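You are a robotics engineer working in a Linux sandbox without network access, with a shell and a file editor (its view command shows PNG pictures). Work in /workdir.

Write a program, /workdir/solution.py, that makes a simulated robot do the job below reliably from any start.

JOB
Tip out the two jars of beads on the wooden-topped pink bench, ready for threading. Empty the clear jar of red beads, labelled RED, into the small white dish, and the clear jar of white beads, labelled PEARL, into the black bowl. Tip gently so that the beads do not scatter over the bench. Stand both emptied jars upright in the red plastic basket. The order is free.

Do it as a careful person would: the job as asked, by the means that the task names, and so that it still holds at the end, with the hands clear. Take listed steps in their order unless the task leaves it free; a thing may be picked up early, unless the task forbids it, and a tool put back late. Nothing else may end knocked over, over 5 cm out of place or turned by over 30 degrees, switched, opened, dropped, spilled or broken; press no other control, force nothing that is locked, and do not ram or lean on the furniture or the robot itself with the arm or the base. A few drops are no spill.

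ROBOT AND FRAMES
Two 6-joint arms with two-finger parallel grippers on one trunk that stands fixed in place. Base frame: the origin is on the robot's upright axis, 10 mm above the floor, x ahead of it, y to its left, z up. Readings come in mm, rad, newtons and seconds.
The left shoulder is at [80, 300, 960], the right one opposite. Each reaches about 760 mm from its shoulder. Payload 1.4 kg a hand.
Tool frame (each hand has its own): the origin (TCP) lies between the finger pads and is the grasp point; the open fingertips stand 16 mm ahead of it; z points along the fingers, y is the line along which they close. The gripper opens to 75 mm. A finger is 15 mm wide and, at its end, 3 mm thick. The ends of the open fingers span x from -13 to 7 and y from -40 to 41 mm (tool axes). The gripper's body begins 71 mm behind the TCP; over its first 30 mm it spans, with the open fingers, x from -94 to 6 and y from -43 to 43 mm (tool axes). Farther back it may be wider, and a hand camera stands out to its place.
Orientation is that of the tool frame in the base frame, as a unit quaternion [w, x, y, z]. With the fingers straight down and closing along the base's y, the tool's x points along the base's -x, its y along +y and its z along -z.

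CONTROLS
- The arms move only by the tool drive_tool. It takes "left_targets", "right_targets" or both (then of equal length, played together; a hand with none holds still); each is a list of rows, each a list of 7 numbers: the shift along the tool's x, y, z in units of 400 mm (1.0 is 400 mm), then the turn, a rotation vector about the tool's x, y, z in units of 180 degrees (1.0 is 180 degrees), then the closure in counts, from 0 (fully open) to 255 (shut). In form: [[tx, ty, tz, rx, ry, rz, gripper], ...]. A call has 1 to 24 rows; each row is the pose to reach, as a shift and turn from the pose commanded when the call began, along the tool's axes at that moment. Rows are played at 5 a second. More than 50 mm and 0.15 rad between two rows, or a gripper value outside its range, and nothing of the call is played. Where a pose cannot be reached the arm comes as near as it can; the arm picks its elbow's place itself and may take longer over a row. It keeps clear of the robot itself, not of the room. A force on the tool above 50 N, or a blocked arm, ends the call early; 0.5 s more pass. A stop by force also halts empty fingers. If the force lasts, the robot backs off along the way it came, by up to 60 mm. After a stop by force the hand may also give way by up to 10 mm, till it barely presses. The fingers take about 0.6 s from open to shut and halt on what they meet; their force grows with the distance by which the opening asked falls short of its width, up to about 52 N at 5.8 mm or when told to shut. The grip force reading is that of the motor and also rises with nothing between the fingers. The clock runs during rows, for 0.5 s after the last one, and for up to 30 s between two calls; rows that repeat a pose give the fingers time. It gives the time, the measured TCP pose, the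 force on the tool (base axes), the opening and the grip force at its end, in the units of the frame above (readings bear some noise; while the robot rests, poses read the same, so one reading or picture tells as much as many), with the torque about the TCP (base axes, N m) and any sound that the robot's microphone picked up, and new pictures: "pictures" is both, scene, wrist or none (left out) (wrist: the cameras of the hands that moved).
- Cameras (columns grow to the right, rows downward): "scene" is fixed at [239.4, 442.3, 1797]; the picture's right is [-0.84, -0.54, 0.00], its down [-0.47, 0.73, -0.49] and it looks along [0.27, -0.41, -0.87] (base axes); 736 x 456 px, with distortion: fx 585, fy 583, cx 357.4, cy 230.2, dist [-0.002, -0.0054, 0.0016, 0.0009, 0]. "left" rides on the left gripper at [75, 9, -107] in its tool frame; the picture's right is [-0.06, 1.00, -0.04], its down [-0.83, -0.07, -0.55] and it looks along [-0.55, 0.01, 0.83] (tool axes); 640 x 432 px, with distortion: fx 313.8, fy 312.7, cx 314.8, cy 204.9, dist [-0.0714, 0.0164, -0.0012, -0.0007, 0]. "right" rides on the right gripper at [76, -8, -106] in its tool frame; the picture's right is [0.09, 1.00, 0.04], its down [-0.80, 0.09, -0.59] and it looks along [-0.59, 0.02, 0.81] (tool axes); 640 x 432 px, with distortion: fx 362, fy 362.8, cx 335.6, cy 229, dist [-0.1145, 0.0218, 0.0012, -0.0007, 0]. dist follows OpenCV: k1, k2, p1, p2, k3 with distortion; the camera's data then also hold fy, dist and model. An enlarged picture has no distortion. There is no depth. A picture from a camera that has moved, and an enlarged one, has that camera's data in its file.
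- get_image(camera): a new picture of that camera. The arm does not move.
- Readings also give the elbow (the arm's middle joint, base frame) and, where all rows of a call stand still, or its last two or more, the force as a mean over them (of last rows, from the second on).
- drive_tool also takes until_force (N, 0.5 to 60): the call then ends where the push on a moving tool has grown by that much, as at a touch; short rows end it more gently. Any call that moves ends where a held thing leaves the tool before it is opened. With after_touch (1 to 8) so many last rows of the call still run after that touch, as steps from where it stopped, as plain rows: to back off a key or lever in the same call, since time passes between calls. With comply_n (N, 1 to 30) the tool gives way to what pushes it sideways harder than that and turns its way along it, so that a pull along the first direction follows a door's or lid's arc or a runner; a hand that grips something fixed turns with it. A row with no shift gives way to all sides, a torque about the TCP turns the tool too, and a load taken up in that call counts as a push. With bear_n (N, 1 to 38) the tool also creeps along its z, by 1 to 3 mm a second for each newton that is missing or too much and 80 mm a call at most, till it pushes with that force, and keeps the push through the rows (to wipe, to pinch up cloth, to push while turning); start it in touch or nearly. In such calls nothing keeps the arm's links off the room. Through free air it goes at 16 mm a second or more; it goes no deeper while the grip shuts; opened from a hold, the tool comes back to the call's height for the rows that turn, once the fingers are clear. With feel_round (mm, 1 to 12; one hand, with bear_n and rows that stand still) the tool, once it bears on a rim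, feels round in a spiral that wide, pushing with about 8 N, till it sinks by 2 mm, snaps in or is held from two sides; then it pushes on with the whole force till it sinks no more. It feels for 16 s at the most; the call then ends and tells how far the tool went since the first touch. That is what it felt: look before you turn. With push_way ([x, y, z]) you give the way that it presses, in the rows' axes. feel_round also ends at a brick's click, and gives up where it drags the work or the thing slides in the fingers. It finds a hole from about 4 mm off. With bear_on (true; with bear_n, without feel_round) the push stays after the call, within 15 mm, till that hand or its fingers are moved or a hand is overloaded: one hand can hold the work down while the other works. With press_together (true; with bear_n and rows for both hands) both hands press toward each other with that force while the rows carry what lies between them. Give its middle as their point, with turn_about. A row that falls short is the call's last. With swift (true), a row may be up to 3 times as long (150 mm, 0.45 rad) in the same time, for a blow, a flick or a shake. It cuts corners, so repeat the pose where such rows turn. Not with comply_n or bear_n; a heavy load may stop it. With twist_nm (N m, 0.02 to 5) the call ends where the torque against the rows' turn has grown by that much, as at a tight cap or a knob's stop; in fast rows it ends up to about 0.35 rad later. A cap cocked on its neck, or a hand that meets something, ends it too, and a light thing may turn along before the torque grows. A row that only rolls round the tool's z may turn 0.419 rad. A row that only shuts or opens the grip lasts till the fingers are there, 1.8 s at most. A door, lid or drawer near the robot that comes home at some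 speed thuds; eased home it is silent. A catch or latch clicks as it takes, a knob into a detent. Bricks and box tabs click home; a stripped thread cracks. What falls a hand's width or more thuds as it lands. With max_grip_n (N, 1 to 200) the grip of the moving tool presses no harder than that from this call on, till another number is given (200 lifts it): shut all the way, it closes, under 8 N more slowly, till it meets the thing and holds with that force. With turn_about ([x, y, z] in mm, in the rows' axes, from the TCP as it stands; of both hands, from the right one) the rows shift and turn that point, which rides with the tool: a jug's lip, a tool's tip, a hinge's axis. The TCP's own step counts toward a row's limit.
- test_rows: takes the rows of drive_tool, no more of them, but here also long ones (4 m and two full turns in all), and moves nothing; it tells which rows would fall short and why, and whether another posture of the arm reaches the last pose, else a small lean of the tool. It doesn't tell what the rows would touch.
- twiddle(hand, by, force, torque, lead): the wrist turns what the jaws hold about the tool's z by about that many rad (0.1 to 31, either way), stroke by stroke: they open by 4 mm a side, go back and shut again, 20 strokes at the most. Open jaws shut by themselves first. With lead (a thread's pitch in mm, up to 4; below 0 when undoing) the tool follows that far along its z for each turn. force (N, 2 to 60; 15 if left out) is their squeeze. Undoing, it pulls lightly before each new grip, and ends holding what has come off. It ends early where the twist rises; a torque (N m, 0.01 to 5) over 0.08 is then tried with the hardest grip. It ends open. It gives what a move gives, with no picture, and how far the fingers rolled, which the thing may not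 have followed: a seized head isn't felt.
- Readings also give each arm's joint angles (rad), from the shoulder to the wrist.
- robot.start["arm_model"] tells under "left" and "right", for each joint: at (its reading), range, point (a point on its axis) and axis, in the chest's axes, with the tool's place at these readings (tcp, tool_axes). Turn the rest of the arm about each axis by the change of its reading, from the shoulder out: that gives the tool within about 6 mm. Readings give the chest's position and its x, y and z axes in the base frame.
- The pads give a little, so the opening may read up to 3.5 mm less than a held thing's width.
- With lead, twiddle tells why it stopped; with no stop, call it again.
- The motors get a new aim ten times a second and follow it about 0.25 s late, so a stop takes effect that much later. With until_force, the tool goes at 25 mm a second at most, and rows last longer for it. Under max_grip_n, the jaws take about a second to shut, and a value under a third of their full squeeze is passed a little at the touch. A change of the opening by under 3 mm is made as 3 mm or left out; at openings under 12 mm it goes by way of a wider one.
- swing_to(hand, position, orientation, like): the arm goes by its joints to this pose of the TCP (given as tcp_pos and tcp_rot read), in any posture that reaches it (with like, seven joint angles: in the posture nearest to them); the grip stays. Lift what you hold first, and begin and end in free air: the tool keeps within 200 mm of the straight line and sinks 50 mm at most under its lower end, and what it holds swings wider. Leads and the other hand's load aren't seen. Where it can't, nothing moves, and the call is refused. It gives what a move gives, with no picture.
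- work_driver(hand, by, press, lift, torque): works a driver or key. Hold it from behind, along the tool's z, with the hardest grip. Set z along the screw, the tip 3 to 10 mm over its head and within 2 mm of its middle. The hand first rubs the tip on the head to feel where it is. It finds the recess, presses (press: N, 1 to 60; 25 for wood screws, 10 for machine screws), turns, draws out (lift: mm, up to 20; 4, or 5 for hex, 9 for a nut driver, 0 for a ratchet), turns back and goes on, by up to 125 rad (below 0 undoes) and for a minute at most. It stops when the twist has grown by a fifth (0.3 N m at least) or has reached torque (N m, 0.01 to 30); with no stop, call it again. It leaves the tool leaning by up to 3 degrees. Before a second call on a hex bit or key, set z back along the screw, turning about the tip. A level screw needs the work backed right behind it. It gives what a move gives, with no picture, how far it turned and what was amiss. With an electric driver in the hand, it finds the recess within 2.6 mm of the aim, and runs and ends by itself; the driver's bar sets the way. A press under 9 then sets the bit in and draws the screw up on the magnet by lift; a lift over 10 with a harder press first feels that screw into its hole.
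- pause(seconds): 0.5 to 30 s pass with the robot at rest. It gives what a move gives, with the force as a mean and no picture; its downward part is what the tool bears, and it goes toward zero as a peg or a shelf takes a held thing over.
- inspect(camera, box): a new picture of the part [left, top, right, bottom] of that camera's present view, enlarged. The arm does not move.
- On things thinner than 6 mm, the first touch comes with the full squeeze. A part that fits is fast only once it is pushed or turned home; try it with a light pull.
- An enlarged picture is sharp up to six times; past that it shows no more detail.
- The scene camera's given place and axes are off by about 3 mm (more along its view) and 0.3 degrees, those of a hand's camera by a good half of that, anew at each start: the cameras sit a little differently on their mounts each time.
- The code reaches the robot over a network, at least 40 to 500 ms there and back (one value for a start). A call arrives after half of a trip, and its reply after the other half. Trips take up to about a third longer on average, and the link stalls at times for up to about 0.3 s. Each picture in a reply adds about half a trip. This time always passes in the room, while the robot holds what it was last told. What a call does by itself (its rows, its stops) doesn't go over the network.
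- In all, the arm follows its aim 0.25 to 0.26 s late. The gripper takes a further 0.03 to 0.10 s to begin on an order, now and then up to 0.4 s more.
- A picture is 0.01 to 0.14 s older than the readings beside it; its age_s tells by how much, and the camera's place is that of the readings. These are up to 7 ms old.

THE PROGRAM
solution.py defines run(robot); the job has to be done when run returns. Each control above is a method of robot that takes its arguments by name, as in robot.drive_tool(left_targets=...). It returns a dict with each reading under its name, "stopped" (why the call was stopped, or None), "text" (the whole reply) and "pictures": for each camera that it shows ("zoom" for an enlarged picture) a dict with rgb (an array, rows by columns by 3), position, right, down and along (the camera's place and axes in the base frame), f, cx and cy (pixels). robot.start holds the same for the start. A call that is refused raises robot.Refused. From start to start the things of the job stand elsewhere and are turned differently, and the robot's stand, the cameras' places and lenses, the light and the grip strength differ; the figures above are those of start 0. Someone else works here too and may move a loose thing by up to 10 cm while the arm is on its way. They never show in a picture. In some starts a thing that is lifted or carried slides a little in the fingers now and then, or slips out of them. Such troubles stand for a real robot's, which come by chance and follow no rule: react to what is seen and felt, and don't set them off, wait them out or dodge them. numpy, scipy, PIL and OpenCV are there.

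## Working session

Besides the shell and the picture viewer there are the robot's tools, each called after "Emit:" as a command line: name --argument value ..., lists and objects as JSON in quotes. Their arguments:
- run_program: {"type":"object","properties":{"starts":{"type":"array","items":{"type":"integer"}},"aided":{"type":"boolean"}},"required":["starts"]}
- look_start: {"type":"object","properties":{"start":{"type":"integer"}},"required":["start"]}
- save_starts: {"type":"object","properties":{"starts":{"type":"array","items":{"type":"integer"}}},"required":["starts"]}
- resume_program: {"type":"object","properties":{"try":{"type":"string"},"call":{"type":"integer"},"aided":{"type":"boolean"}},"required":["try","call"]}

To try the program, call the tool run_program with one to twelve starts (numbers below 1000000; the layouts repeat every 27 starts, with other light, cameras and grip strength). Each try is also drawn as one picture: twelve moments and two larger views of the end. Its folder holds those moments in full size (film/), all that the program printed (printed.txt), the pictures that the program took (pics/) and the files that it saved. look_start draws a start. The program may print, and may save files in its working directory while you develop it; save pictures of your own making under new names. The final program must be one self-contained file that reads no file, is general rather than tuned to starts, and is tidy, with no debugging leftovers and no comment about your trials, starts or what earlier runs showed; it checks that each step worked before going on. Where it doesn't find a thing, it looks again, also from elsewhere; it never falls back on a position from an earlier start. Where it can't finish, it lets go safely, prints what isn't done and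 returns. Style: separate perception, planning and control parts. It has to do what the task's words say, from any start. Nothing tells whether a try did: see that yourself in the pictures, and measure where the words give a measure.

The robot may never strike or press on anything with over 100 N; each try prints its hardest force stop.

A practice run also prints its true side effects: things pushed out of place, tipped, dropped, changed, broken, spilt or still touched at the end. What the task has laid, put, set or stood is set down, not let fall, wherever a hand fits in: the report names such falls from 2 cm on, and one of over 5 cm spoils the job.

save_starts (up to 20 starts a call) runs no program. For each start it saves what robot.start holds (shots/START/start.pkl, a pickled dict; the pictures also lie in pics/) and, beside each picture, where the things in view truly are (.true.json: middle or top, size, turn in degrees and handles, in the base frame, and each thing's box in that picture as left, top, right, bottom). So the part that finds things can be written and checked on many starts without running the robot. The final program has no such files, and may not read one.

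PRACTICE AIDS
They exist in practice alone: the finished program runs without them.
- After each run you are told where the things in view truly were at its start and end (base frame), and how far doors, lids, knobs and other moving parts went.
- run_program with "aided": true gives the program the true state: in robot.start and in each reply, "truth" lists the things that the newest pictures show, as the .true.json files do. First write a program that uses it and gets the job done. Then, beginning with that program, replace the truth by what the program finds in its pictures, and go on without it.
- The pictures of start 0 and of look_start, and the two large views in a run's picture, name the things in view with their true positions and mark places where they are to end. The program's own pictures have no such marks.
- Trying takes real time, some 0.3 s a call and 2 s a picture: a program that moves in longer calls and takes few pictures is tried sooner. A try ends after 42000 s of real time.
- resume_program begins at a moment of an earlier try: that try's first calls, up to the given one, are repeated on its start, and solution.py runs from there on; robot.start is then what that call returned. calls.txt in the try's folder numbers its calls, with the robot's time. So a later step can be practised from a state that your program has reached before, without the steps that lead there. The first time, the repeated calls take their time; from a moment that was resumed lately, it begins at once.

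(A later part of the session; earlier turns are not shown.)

```bash
cd /workdir && ls -la . parts dev && wc -l parts/*.py && cat build.sh
```

```text
.:
total 124
drwxr-xr-x  9 agent agent  4096 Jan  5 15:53 .
drwxr-xr-x 22 root  root   4096 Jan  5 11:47 ..
drwxr-xr-x  2 agent agent  4096 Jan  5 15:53 __pycache__
-rwxr-xr-x  1 agent agent   209 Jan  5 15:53 build.sh
drwxr-xr-x  3 agent agent  4096 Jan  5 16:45 dev
drwxr-xr-x  2 agent agent  4096 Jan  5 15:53 parts
drwxr-xr-x  2 agent agent  4096 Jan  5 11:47 pics
drwxr-xr-x 35 agent agent  4096 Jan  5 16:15 runs
drwxr-xr-x 42 agent agent  4096 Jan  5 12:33 shots
-rw-r--r--  1 agent agent 76425 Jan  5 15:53 solution.py
drwxr-xr-x  3 agent agent  4096 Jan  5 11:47 start0

dev:
total 190384
drwxr-xr-x 3 agent agent     4096 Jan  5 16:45 .
drwxr-xr-x 9 agent agent     4096 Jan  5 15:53 ..
-rw-r--r-- 1 agent agent     3770 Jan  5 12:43 base.py
-rw-r--r-- 1 agent agent     1376 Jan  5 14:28 body.py
-rw-r--r-- 1 agent agent     2304 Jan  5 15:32 c_007_start0.pkl
-rw-r--r-- 1 agent agent     2304 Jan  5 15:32 c_007_start5.pkl
-rw-r--r-- 1 agent agent     2464 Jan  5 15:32 c_008_start55.pkl
-rw-r--r-- 1 agent agent     2464 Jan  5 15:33 c_008_start56.pkl
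-rw-r--r-- 1 agent agent     2464 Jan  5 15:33 c_008_start57.pkl
-rw-r--r-- 1 agent agent     2464 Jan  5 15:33 c_008_start58.pkl
-rw-r--r-- 1 agent agent     2464 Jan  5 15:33 c_008_start64.pkl
-rw-r--r-- 1 agent agent     2464 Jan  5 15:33 c_008_start66.pkl
-rw-r--r-- 1 agent agent     2464 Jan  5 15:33 c_008_start68.pkl
-rw-r--r-- 1 agent agent     1868 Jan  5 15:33 c_008_start69.pkl
-rw-r--r-- 1 agent agent     2464 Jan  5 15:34 c_008_start74.pkl
-rw-r--r-- 1 agent agent     2464 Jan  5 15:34 c_008_start75.pkl
-rw-r--r-- 1 agent agent     1868 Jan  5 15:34 c_008_start76.pkl
-rw-r--r-- 1 agent agent     2464 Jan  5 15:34 c_008_start78.pkl
-rw-r--r-- 1 agent agent     5488 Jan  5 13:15 cal.py
-rw-r--r-- 1 agent agent    31164 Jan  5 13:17 cal0.pkl
-rw-r--r-- 1 agent agent    31168 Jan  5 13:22 cal17.pkl
-rw-r--r-- 1 agent agent     3304 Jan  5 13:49 cal2.py
-rw-r--r-- 1 agent agent     3218 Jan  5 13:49 cal3.py
-rw-r--r-- 1 agent agent     3810 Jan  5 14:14 cal4.py
-rw-r--r-- 1 agent agent     3864 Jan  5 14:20 cal5.py
-rw-r--r-- 1 agent agent    31165 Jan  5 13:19 cal9.pkl
-rw-r--r-- 1 agent agent     2123 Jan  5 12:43 e2.py
-rw-r--r-- 1 agent agent     1368 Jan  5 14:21 e3.py
-rw-r--r-- 1 agent agent     2932 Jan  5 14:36 e4.py
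-rw-r--r-- 1 agent agent     1375 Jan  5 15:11 e5.py
-rw-r--r-- 1 agent agent      362 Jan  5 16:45 ed.py
-rw-r--r-- 1 agent agent     1063 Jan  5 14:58 fake.py
-rw-r--r-- 1 agent agent     2014 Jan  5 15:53 harness.py
-rw-r--r-- 1 agent agent     1139 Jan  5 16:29 held.py
-rw-r--r-- 1 agent agent     1996 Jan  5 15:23 load.py
-rw-r--r-- 1 agent agent      483 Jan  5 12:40 m.py
-rw-r--r-- 1 agent agent  3285342 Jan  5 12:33 m0.png
-rw-r--r-- 1 agent agent  3296361 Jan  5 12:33 m1.png
-rw-r--r-- 1 agent agent  3245616 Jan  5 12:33 m2.png
-rw-r--r-- 1 agent agent  3303362 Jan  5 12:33 m3.png
-rw-r--r-- 1 agent agent  3340209 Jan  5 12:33 m4.png
-rw-r--r-- 1 agent agent      572 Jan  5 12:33 mont.py
-rw-r--r-- 1 agent agent     1874 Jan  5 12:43 mover.py
-rw-r--r-- 1 agent agent     1181 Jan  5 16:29 moves.py
-rw-r--r-- 1 agent agent     2112 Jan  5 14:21 par0.pkl
-rw-r--r-- 1 agent agent     2112 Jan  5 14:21 par17.pkl
-rw-r--r-- 1 agent agent     2112 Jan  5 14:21 par9.pkl
drwxr-xr-x 2 agent agent     4096 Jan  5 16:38 parts_v1
-rw-r--r-- 1 agent agent     2249 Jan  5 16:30 snaps.py
-rw-r--r-- 1 agent agent 16965736 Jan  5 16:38 sv_0.pkl
-rw-r--r-- 1 agent agent 16966315 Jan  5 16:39 sv_109.pkl
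-rw-r--r-- 1 agent agent 16966038 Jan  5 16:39 sv_111.pkl
-rw-r--r-- 1 agent agent 16966403 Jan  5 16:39 sv_112.pkl
-rw-r--r-- 1 agent agent 16966391 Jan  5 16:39 sv_116.pkl
-rw-r--r-- 1 agent agent 16965931 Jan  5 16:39 sv_118.pkl
-rw-r--r-- 1 agent agent 16966354 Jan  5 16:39 sv_119.pkl
-rw-r--r-- 1 agent agent 16966842 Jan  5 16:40 sv_121.pkl
-rw-r--r-- 1 agent agent      975 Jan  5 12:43 t1.py
-rw-r--r-- 1 agent agent      626 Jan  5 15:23 t10.py
-rw-r--r-- 1 agent agent     2061 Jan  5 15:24 t11.py
-rw-r--r-- 1 agent agent     1691 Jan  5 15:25 t12.py
-rw-r--r-- 1 agent agent     1430 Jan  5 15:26 t13.py
-rw-r--r-- 1 agent agent     1020 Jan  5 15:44 t14.py
-rw-r--r-- 1 agent agent      987 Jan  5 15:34 t15.py
-rw-r--r-- 1 agent agent     2055 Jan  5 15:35 t16.py
-rw-r--r-- 1 agent agent     3034 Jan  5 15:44 t17.py
-rw-r--r-- 1 agent agent      647 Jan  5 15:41 t18.py
-rw-r--r-- 1 agent agent     1658 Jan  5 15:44 t19.py
-rw-r--r-- 1 agent agent      659 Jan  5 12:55 t2.py
-rw-r--r-- 1 agent agent      550 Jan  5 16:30 t20.py
-rw-r--r-- 1 agent agent     2092 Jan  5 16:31 t21.py
-rw-r--r-- 1 agent agent      916 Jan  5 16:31 t22.py
-rw-r--r-- 1 agent agent      660 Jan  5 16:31 t23.py
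-rw-r--r-- 1 agent agent     2048 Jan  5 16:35 t24.py
-rw-r--r-- 1 agent agent     1422 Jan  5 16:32 t25.py
-rw-r--r-- 1 agent agent      390 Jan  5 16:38 t26.py
-rw-r--r-- 1 agent agent     1539 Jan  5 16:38 t27.py
-rw-r--r-- 1 agent agent      749 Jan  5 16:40 t28.py
-rw-r--r-- 1 agent agent      870 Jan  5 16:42 t29.py
-rw-r--r-- 1 agent agent      343 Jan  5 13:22 t3.py
-rw-r--r-- 1 agent agent      538 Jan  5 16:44 t30.py
-rw-r--r-- 1 agent agent      687 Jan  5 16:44 t31.py
-rw-r--r-- 1 agent agent     1079 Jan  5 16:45 t32.py
-rw-r--r-- 1 agent agent     2264 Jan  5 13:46 t4.py
-rw-r--r-- 1 agent agent      402 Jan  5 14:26 t5.py
-rw-r--r-- 1 agent agent     1720 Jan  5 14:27 t6.py
-rw-r--r-- 1 agent agent     1396 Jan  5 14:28 t7.py
-rw-r--r-- 1 agent agent     1081 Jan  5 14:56 t8.py
-rw-r--r-- 1 agent agent      765 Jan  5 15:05 t9.py
-rw-r--r-- 1 agent agent      799 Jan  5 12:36 tab.py
-rw-r--r-- 1 agent agent      806 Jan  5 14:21 truep.py
-rw-r--r-- 1 agent agent  2093062 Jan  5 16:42 v.png
-rw-r--r-- 1 agent agent  2701876 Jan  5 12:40 v1.png
-rw-r--r-- 1 agent agent  2676108 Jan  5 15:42 w_0.pkl
-rw-r--r-- 1 agent agent  2676108 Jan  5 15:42 w_5.pkl
-rw-r--r-- 1 agent agent  2676108 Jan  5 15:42 w_55.pkl
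-rw-r--r-- 1 agent agent  2676108 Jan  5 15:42 w_56.pkl
-rw-r--r-- 1 agent agent  2676108 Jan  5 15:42 w_57.pkl
-rw-r--r-- 1 agent agent  2676108 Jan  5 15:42 w_58.pkl
-rw-r--r-- 1 agent agent  2676108 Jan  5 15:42 w_64.pkl
-rw-r--r-- 1 agent agent  2676108 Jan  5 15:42 w_66.pkl
-rw-r--r-- 1 agent agent  2676108 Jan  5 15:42 w_68.pkl
-rw-r--r-- 1 agent agent  2676108 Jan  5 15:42 w_69.pkl
-rw-r--r-- 1 agent agent  2676108 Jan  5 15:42 w_74.pkl
-rw-r--r-- 1 agent agent  2676108 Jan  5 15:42 w_75.pkl
-rw-r--r-- 1 agent agent  2676108 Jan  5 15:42 w_76.pkl
-rw-r--r-- 1 agent agent  2676108 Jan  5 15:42 w_78.pkl

parts:
total 104
drwxr-xr-x 2 agent agent  4096 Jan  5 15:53 .
drwxr-xr-x 9 agent agent  4096 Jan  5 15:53 ..
-rw-r--r-- 1 agent agent 12094 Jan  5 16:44 a_model.py
-rw-r--r-- 1 agent agent  6392 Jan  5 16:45 b1_views.py
-rw-r--r-- 1 agent agent 10394 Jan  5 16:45 b2_things.py
-rw-r--r-- 1 agent agent  6496 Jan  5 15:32 b3_fit.py
-rw-r--r-- 1 agent agent  5848 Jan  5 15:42 b4_bench.py
-rw-r--r-- 1 agent agent  5403 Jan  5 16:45 b5_survey.py
-rw-r--r-- 1 agent agent 10712 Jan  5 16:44 c1_world.py
-rw-r--r-- 1 agent agent  8055 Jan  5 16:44 c2_plan.py
-rw-r--r-- 1 agent agent  6761 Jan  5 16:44 d_control.py
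-rw-r--r-- 1 agent agent  9137 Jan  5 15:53 e_job.py
  265 parts/a_model.py
  138 parts/b1_views.py
  227 parts/b2_things.py
  124 parts/b3_fit.py
  102 parts/b4_bench.py
  101 parts/b5_survey.py
  208 parts/c1_world.py
  145 parts/c2_plan.py
  147 parts/d_control.py
  202 parts/e_job.py
 1659 total
#!/bin/bash
cd /workdir
if [ "$1" = final ]; then cat parts/*.py | grep -v '#dbg$' > solution.py; else cat parts/*.py $1 dev/harness.py > solution.py; fi
python3 -m py_compile solution.py && wc -l solution.py
```

```bash
cd /workdir && cat parts/a_model.py parts/b1_views.py
```

```text
"""Tip the two jars of beads into their dishes and stand the jars in the basket.

Perception  surveys the bench with all cameras, calibrates the arms against the
            pictures, finds the things of the job and maps everything else.
Planning    searches grasps, pours, places and paths for the best clearance.
Control     makes the soft arms follow those paths.
Job         runs the steps, looks again before each one and checks it afterwards.

Units are mm and rad, in the base frame; poses are 4 x 4 matrices.
"""
from dataclasses import dataclass
from functools import cached_property
from itertools import combinations, product

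import cv2
import numpy as np
from scipy import ndimage
from scipy.spatial.transform import Rotation

DEG = np.pi / 180
UP = np.array([0.0, 0.0, 1.0])
HANDS = ("left", "right")


class StepFailed(Exception):
    """A step could not be done, or its check did not pass."""


# ------------------------------------------------------------------ geometry

def norm(vectors):
    return np.sqrt((np.asarray(vectors) ** 2).sum(-1))


def unit(vectors):
    return vectors / np.maximum(norm(vectors), 1e-9)[..., None]


def stack(*coordinates):
    return np.stack(np.broadcast_arrays(*coordinates), -1).astype(float)


def level(heading):
    """The horizontal unit vector with this heading."""
    return stack(np.cos(heading), np.sin(heading), 0.0)


def bearing(vectors):
    return np.arctan2(vectors[..., 1], vectors[..., 0])


def rot(axis, angle):
    """Rotation matrices about the x, y or z axis (0, 1 or 2)."""
    matrix = np.zeros(np.shape(angle) + (3, 3))
    i, j = (axis + 1) % 3, (axis + 2) % 3
    matrix[..., axis, axis] = 1
    matrix[..., i, i] = matrix[..., j, j] = np.cos(angle)
    matrix[..., j, i] = np.sin(angle)
    matrix[..., i, j] = -matrix[..., j, i]
    return matrix


def from_rotvec(vector):
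    return Rotation.from_rotvec(vector).as_matrix()


def to_rotvec(matrix):
    return Rotation.from_matrix(matrix).as_rotvec()


def pose(rotation, position):
    matrix = np.zeros(np.broadcast_shapes(np.shape(rotation)[:-2], np.shape(position)[:-1]) + (4, 4))
    matrix[..., :3, :3], matrix[..., :3, 3], matrix[..., 3, 3] = rotation, position, 1
    return matrix


def shifted(poses, shift):
    return pose(poses[..., :3, :3], poses[..., :3, 3] + shift)


def inverse(poses):
    return np.linalg.inv(poses)


def apply(poses, points):
    """Points (n x 3) given in the frames of the poses, in the outer frame."""
    return points @ np.swapaxes(poses[..., :3, :3], -1, -2) + poses[..., None, :3, 3]


def straight(start, end, count=24):
    """Poses along the straight line between two poses."""
    share = np.linspace(0, 1, count)[:, None]
    turn = to_rotvec(start[:3, :3].T @ end[:3, :3])
    return pose(start[:3, :3] @ from_rotvec(share * turn), (1 - share) * start[:3, 3] + share * end[:3, 3])


def circle(radius, height, count):
    return radius * level(np.arange(count) * 2 * np.pi / count) + height * UP


def grid(*axes):
    """All combinations of the values, one axis of the result for each."""
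    return stack(*np.meshgrid(*axes, indexing="ij"))


class Estimate:
    """Numbers that are fitted to the pictures, with the mean and the spread expected of them."""

    def __init__(self, mean, spread):
        self.mean, self.spread = np.array(mean, float), np.array(spread, float)
        self.value = self.mean.copy()


# --------------------------------------------------------------- robot model

class ArmModel:
    """Kinematics, shape and reading errors of one arm.

    A posture is the six true joint angles; the motors read slightly different ones.
    """

    # Joint offsets, sag per N m of weight, shift of the arm, turn and shift of the camera.
    ERROR_MEAN = np.r_[np.zeros(6), np.array([0, 0.07, 0.05, 0.32, 0.95, 0]) * DEG, np.zeros(9)]
    ERROR_SPREAD = np.r_[np.array([0.5, 0.7, 1, 3, 2, 3, 0, 0.03, 0.04, 0.1, 0.4, 0]) * DEG,
                         [10] * 3, [0.2 * DEG] * 3, [2] * 3]
    LINK_RADII = np.array([38, 38, 40, 45, 38, 38, 38, 38, 38, 38])

    def __init__(self, start, hand):
        data = start["arm_model"][hand]
        self.hand = hand
        self.side = np.sign(data["axis"][0][2])
        points = np.array(data["point"]) + start["chest position"]
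        tcp = np.array(data["tcp"]) + start["chest position"]
        at = self.motor_angles(data["at"])
        self.base = np.r_[points[0, :2], points[1, 2]]
        self.shoulder = norm(points[1, :2] - points[0, :2])
        self.upper, self.fore = norm(points[3] - points[1]), norm(points[4] - points[3])
        forearm = rot(2, -at[0]) @ (points[4] - points[3])
        self.crank = at[1] + at[2] - np.arctan2(forearm[0], forearm[2])
        wrist_axes = rot(2, at[0]) @ rot(1, at[1:4].sum())
        self.wrist = (points[5] - points[4]) @ wrist_axes[:, 2]
        tool_axes = wrist_axes @ rot(0, at[4]) @ rot(2, at[5])
        self.tool = tool_axes.T @ (tcp - points[4] - self.wrist * wrist_axes[:, 2])
        self.low, self.high = np.sort([self.motor_angles(end) for end in np.transpose(data["range"])], 0)
        self.low[2] = self.crank + 0.12  # the elbow stays bent
        self.calibration = Estimate(self.ERROR_MEAN, self.ERROR_SPREAD)
        self.error = self.calibration.value
        self.mount = inverse(self.tool_reading(start)) @ camera_pose(start["pictures"][hand])
        self.hand_spheres = self._hand_spheres()

    def _hand_spheres(self):
        """Spheres (x, y, z, radius) in the tool frame that cover the open hand and its camera."""
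        finger = [(0, 12, 4), (-2, 4, 5), (-10, -2, 5), (0, -8, 7), (-18, -14, 7), (-4, -24, 10), (-32, -28, 9),
                  (-20, -38, 12), (-7, -46, 14), (-50, -42, 10), (-8, -62, 15), (-32, -60, 15), (-56, -62, 14),
                  (-82, -64, 13)]
        spheres = [(x, side * (37 + r), z, r) for x, z, r in finger for side in (1, -1)]
        spheres += [(x, y, -80, 19) for x in (-78, -44, -10) for y in (26, -26)]
        spheres += [(-76, 0, -92, 22), (-12, 0, -80, 19)] + [(-44, 0, z, 31) for z in (-100, -125, -150, -175)]
        camera = self.mount[:3, 3] - 21 * self.mount[:3, 2]
        spheres += [(*point, 9) for point in np.linspace([-5, 0, -128], camera, 7)[:-1]] + [(*camera, 16)]
        return np.array(spheres, float)

    def motor_angles(self, joints):
        """The robot's seven readings as six angles that turn alike on both arms."""
        return np.array([self.side * joints[0], joints[1], joints[3], joints[4],
                         self.side * (joints[5] - np.pi / 2), self.side * joints[6]])

    def tool_reading(self, reply):
        w, x, y, z = reply[f"{self.hand}_tcp_rot"]
        return pose(Rotation.from_quat([x, y, z, w]).as_matrix(), reply[f"{self.hand}_tcp_pos"])

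    def _links(self, angles):
        """Length and lean from the upright of the upper arm, the forearm and the wrist."""
        return ((self.upper, angles[..., 1]), (self.fore, angles[..., 1] + angles[..., 2] - self.crank),
                (self.wrist, angles[..., 1:4].sum(-1)))

    def _chain(self, angles):
        """Tool pose, the points shoulder, elbow, wrist and knuckle, and the wrist's axes."""
        outward = level(angles[..., 0])
        points = [self.base + self.shoulder * outward]
        for length, lean in self._links(angles):
            points.append(points[-1] + length * (np.sin(lean)[..., None] * outward + np.cos(lean)[..., None] * UP))
        wrist_axes = rot(2, angles[..., 0]) @ rot(1, angles[..., 1:4].sum(-1))
        axes = wrist_axes @ rot(0, angles[..., 4]) @ rot(2, angles[..., 5])
        return pose(axes, points[-1] + axes @ self.tool), points, wrist_axes

    def nominal(self, angles):
        """The tool pose that the robot itself reckons from these motor angles."""
        return self._chain(angles)[0]

    def jacobian(self, angles):
        """Tool shift (3 rows) and turn (3 rows) for each joint's turn."""
        here, there = self.nominal(angles), self.nominal(angles + 1e-4 * np.eye(6))
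        return 1e4 * np.c_[there[:, :3, 3] - here[:3, 3], to_rotvec(there[:, :3, :3] @ here[:3, :3].T)].T

    def weight_torque(self, angles, load=0.0):
        """Joint torques (N m) from the arm's own weight and a load (N) at the tool."""
        def energy(at):
            tool, points, _ = self._chain(at)
            hand = apply(tool, np.array([[-44.0, 0, -100]]))[..., 0, :]
            weights = zip((12.3, 7.1, 6.1, 5.9, load), (*points[1:], hand, tool[..., :3, 3]))
            return sum(newtons * point[..., 2] / 1000 for newtons, point in weights)
        return 1e4 * (energy(angles)[..., None] - energy(angles[..., None, :] + 1e-4 * np.eye(6)))

    def misreading(self, angles, load=0.0):
        """True joint angles less motor angles."""
        return self.error[:6] + self.error[6:12] * self.weight_torque(angles, load)

    @property
    def origin(self):
        return self.base + self.error[12:15]

    @property
    def mount_error(self):
        return pose(from_rotvec(self.error[15:18]), self.error[18:21])

    def forward(self, postures):
        return shifted(self.nominal(postures), self.error[12:15])

    def solve(self, tools):
        """Postures for tool poses. Out of reach the elbow is straight, which has no leeway."""
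        axes = tools[..., :3, :3]
        knuckle = tools[..., :3, 3] - axes @ self.tool - self.origin
        swing = bearing(knuckle)
        local = rot(2, -swing) @ axes
        lean = np.arctan2(local[..., 0, 2], local[..., 2, 2]) % (2 * np.pi)
        out = norm(knuckle[..., :2]) - self.shoulder - self.wrist * np.sin(lean)
        up = knuckle[..., 2] - self.wrist * np.cos(lean)
        cosine = (out ** 2 + up ** 2 - self.upper ** 2 - self.fore ** 2) / (2 * self.upper * self.fore)
        bend = np.arccos(np.clip(cosine, -1, 1))
        lift = np.arctan2(out, up) - np.arctan2(self.fore * np.sin(bend), self.upper + self.fore * np.cos(bend))
        return stack(swing, lift, bend + self.crank, lean - lift - bend - self.crank,
                     np.arcsin(np.clip(-local[..., 1, 2], -1, 1)), np.arctan2(local[..., 1, 0], local[..., 1, 1]))

    def leeway(self, postures):
        """How far the postures are from the nearest joint limit, or from having the wrist over the arm's base."""
        angles = postures - self.error[:6] - self.error[6:12] * [0, 9, 6, 1, 0, 0]
        spare = np.minimum(angles - self.low, self.high - angles).min(-1)
        out = self.shoulder + sum(length * np.sin(lean) for length, lean in self._links(postures))
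        return np.min([spare, postures[..., 2] - self.low[2], (out - 35) / 200], 0)

    def spheres(self, postures, carried):
        """Centres and radii of the spheres of the hand, of what it carries, and of the links."""
        tool, (shoulder, elbow, wrist, knuckle), wrist_axes = self._chain(postures)
        back = -wrist_axes[..., 0]
        links = [knuckle + 65 * back, (knuckle + wrist) / 2 + 35 * back, wrist]
        links += [elbow + share * (wrist - elbow) for share in (0, 0.2, 0.4, 0.6, 0.8)]
        links += [shoulder + share * (elbow - shoulder) for share in (0.6, 0.8)]
        riding = np.r_[self.hand_spheres, carried]
        centres = np.concatenate([apply(tool, riding[:, :3]), np.stack(links, -2)], -2)
        return centres + self.error[12:15], np.r_[riding[:, 3], self.LINK_RADII]

    def upper_arm_distance(self, postures, points):
        """Distance of points from this arm's own base and upper arm."""
        shoulder, elbow = (point[..., None, :] + self.error[12:15] for point in self._chain(postures)[1][:2])
        along = np.clip(((points - shoulder) * (elbow - shoulder)).sum(-1) / self.upper ** 2, 0, 1)
        upper_arm = norm(points - shoulder - along[..., None] * (elbow - shoulder)) - 35
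        offset = points - self.origin
        return np.minimum(upper_arm, np.hypot(norm(offset[..., :2]), np.maximum(offset[..., 2], 0)) - 50)


def camera_pose(picture):
    left, _, right = np.linalg.svd(np.c_[picture["right"], picture["down"], picture["along"]])
    return pose(left @ right, picture["position"])



# -------------------------------------------------------- perception: pictures

TO_TINT = np.float32([[1, 0, 0], [-1, -1, 1], [0, 1, 0]])  # from log RGB to redness, blueness and lightness
CONTRAST = np.float32([1.5, 1.5, 1.0])                     # how much a change of each makes an edge


def sample(image, pixels):
    """Bilinear samples of an image at pixels (... x 2); zero outside of it."""
    flat = pixels.reshape(-1, 2).astype(np.float32)
    padded = np.r_[flat, np.zeros((1024 - len(flat) % 1024, 2), np.float32)].reshape(-1, 1024, 2)
    values = cv2.remap(image, padded, None, cv2.INTER_LINEAR)
    return values.reshape((-1,) + image.shape[2:])[:len(flat)].reshape(pixels.shape[:-1] + image.shape[2:])


def blur(image, width):
    return cv2.GaussianBlur(np.float32(image), (0, 0), width)


def ramp(values, zero, one):
    return np.clip((values - zero) / (one - zero), 0, 1)


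class View:
    """A picture and its camera, whose pose depends on some estimates."""

    def __init__(self, picture, estimates):
        self.rgb, self.estimates = picture["rgb"], estimates
        self.pose = self.locate()
        self.focus = np.array([picture["f"], picture.get("fy", picture["f"])])
        self.centre = np.array([picture["cx"], picture["cy"]])
        self.distortion = np.array(picture.get("dist", np.zeros(5)), float)
        self.smooth = blur(self.rgb, 0.8) + 10
        self.tint = np.log(self.smooth) @ TO_TINT
        self.clear = np.zeros(self.rgb.shape[:2], np.float32)  # 1 where the robot hides nothing
        self.clear[3:-3, 3:-3] = 1

    def locate(self):
        raise NotImplementedError

    @property
    def eye(self):
        return self.pose[:3, 3]

    @cached_property
    def colours(self):
        """For each colour, how well each pixel has it (0 to 1)."""
        redness, blueness, lightness = cv2.split(self.tint)
        red, wood = ramp(redness, 0.3, 0.55), ramp(blueness, -0.2, -0.34)
        pale = ramp(lightness, 4.1, 4.5) * (1 - wood) * ramp(blueness, 0.25, 0.1)
        return {"red": red * ramp(redness + blueness, 0.1, 0.3), "black": ramp(lightness, 4.5, 4.0) * (1 - red),
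                "white": pale * ramp(redness, 0.25, 0.12), "milky": pale, "wood": wood * ramp(redness, 0.6, 0.45)}

    @cached_property
    def edges(self):
        """The direction of the edge at each pixel as a vector at twice its angle, of length 0 to 1."""
        across, down = (cv2.Sobel(self.tint * CONTRAST, -1, *order) / 8 for order in ((1, 0), (0, 1)))
        energy = (across ** 2 + down ** 2).sum(2) + 0.02 ** 2
        return blur(cv2.merge([(down ** 2 - across ** 2).sum(2) / energy, -2 * (across * down).sum(2) / energy]), 0.8)

    @cached_property
    def crisp_edges(self):
        """The edges without the broad ones of shading."""
        return self.edges - 0.8 * blur(self.edges, 6)

    def speckle(self, points):
        """The share of the points at which the picture is mottled, as a heap of beads is; None if few show."""
        pixels = self.project(points)
        pixels = pixels[sample(self.clear, pixels) > 0.99]
        if len(pixels) < len(points) / 5:
            return None
        width = self.focus[0] * 1.2 / norm(points.mean(0) - self.eye)
        lightness = blur(self.tint[..., 2], width)
        across, down = (cv2.Sobel(lightness, -1, *order) * width / 8 for order in ((1, 0), (0, 1)))
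        a, b, c = (sample(blur(product_, 2 * width), pixels) for product_ in (across ** 2, across * down, down ** 2))
        return np.median(np.sqrt(np.abs(a + c - np.hypot(a - c, 2 * b))))

    def project(self, points):
        return self.project_local((points - self.eye) @ self.pose[:3, :3])

    def project_local(self, points):
        depth = np.maximum(points[..., 2], 1e-3)
        x, y = np.clip(points[..., 0] / depth, -9, 9), np.clip(points[..., 1] / depth, -9, 9)
        k1, k2, p1, p2, k3 = self.distortion
        r2 = np.minimum(x * x + y * y, 2.5)
        gain = 1 + r2 * (k1 + r2 * (k2 + r2 * k3))
        return self.centre + self.focus * stack(x * gain + 2 * p1 * x * y + p2 * (r2 + 2 * x * x),
                                                y * gain + 2 * p2 * x * y + p1 * (r2 + 2 * y * y))

    def rays(self, pixels):
        """Directions of the pixels in the camera's axes."""
        rays = np.tile(UP, pixels.shape[:-1] + (1,))
        for _ in range(10):
            rays[..., :2] += (pixels - self.project_local(rays)) / self.focus
        return unit(rays)

    def hide(self, centres, radii):
        """Mark the pixels that these spheres cover."""
        for centre, radius in zip(centres, radii):
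            ray = centre - self.eye
            if ray @ self.pose[:3, 2] > radius:
                across = unit(np.cross(ray, self.pose[:3, 1]))
                axes = np.c_[across, np.cross(unit(ray), across), unit(ray)]
                outline = self.project(apply(pose(axes, centre), circle(radius, 0, 12)))
                cv2.fillPoly(self.clear, [np.int32(outline)], 0)


class SceneView(View):
    """A picture from the fixed camera, whose given pose is off by a small turn and shift."""

    def __init__(self, picture, error):
        self.given, self.error = camera_pose(picture), error
        super().__init__(picture, [error])

    def locate(self):
        return pose(from_rotvec(self.error.value[:3]) @ self.given[:3, :3], self.given[:3, 3] + self.error.value[3:])


class HandView(View):
    """A picture from a hand's camera, whose pose follows from the arm's model and the play in its joints."""

    def __init__(self, picture, model, angles, link_angles, load):
        picture['state'] = (model.hand, angles, link_angles, load, model.error.copy())  #dbg
        self.model, self.angles = model, link_angles
        self.torque = model.weight_torque(angles, load)
        self.mount = inverse(model.nominal(angles)) @ camera_pose(picture)
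        self.play = Estimate(np.zeros(6), np.array([0.12, 0.06, 0.06, 0.08, 0.1, 0.1]) * DEG)
        super().__init__(picture, [model.calibration, self.play])
        self.hide(apply(self.tool, model.hand_spheres[:, :3]), 1.25 * model.hand_spheres[:, 3] + 2)

    @property
    def tool(self):
        error = self.model.error
        return self.model.forward(self.angles + error[:6] + error[6:12] * self.torque + self.play.value)

    def locate(self):
        return self.tool @ self.mount @ self.model.mount_error
```

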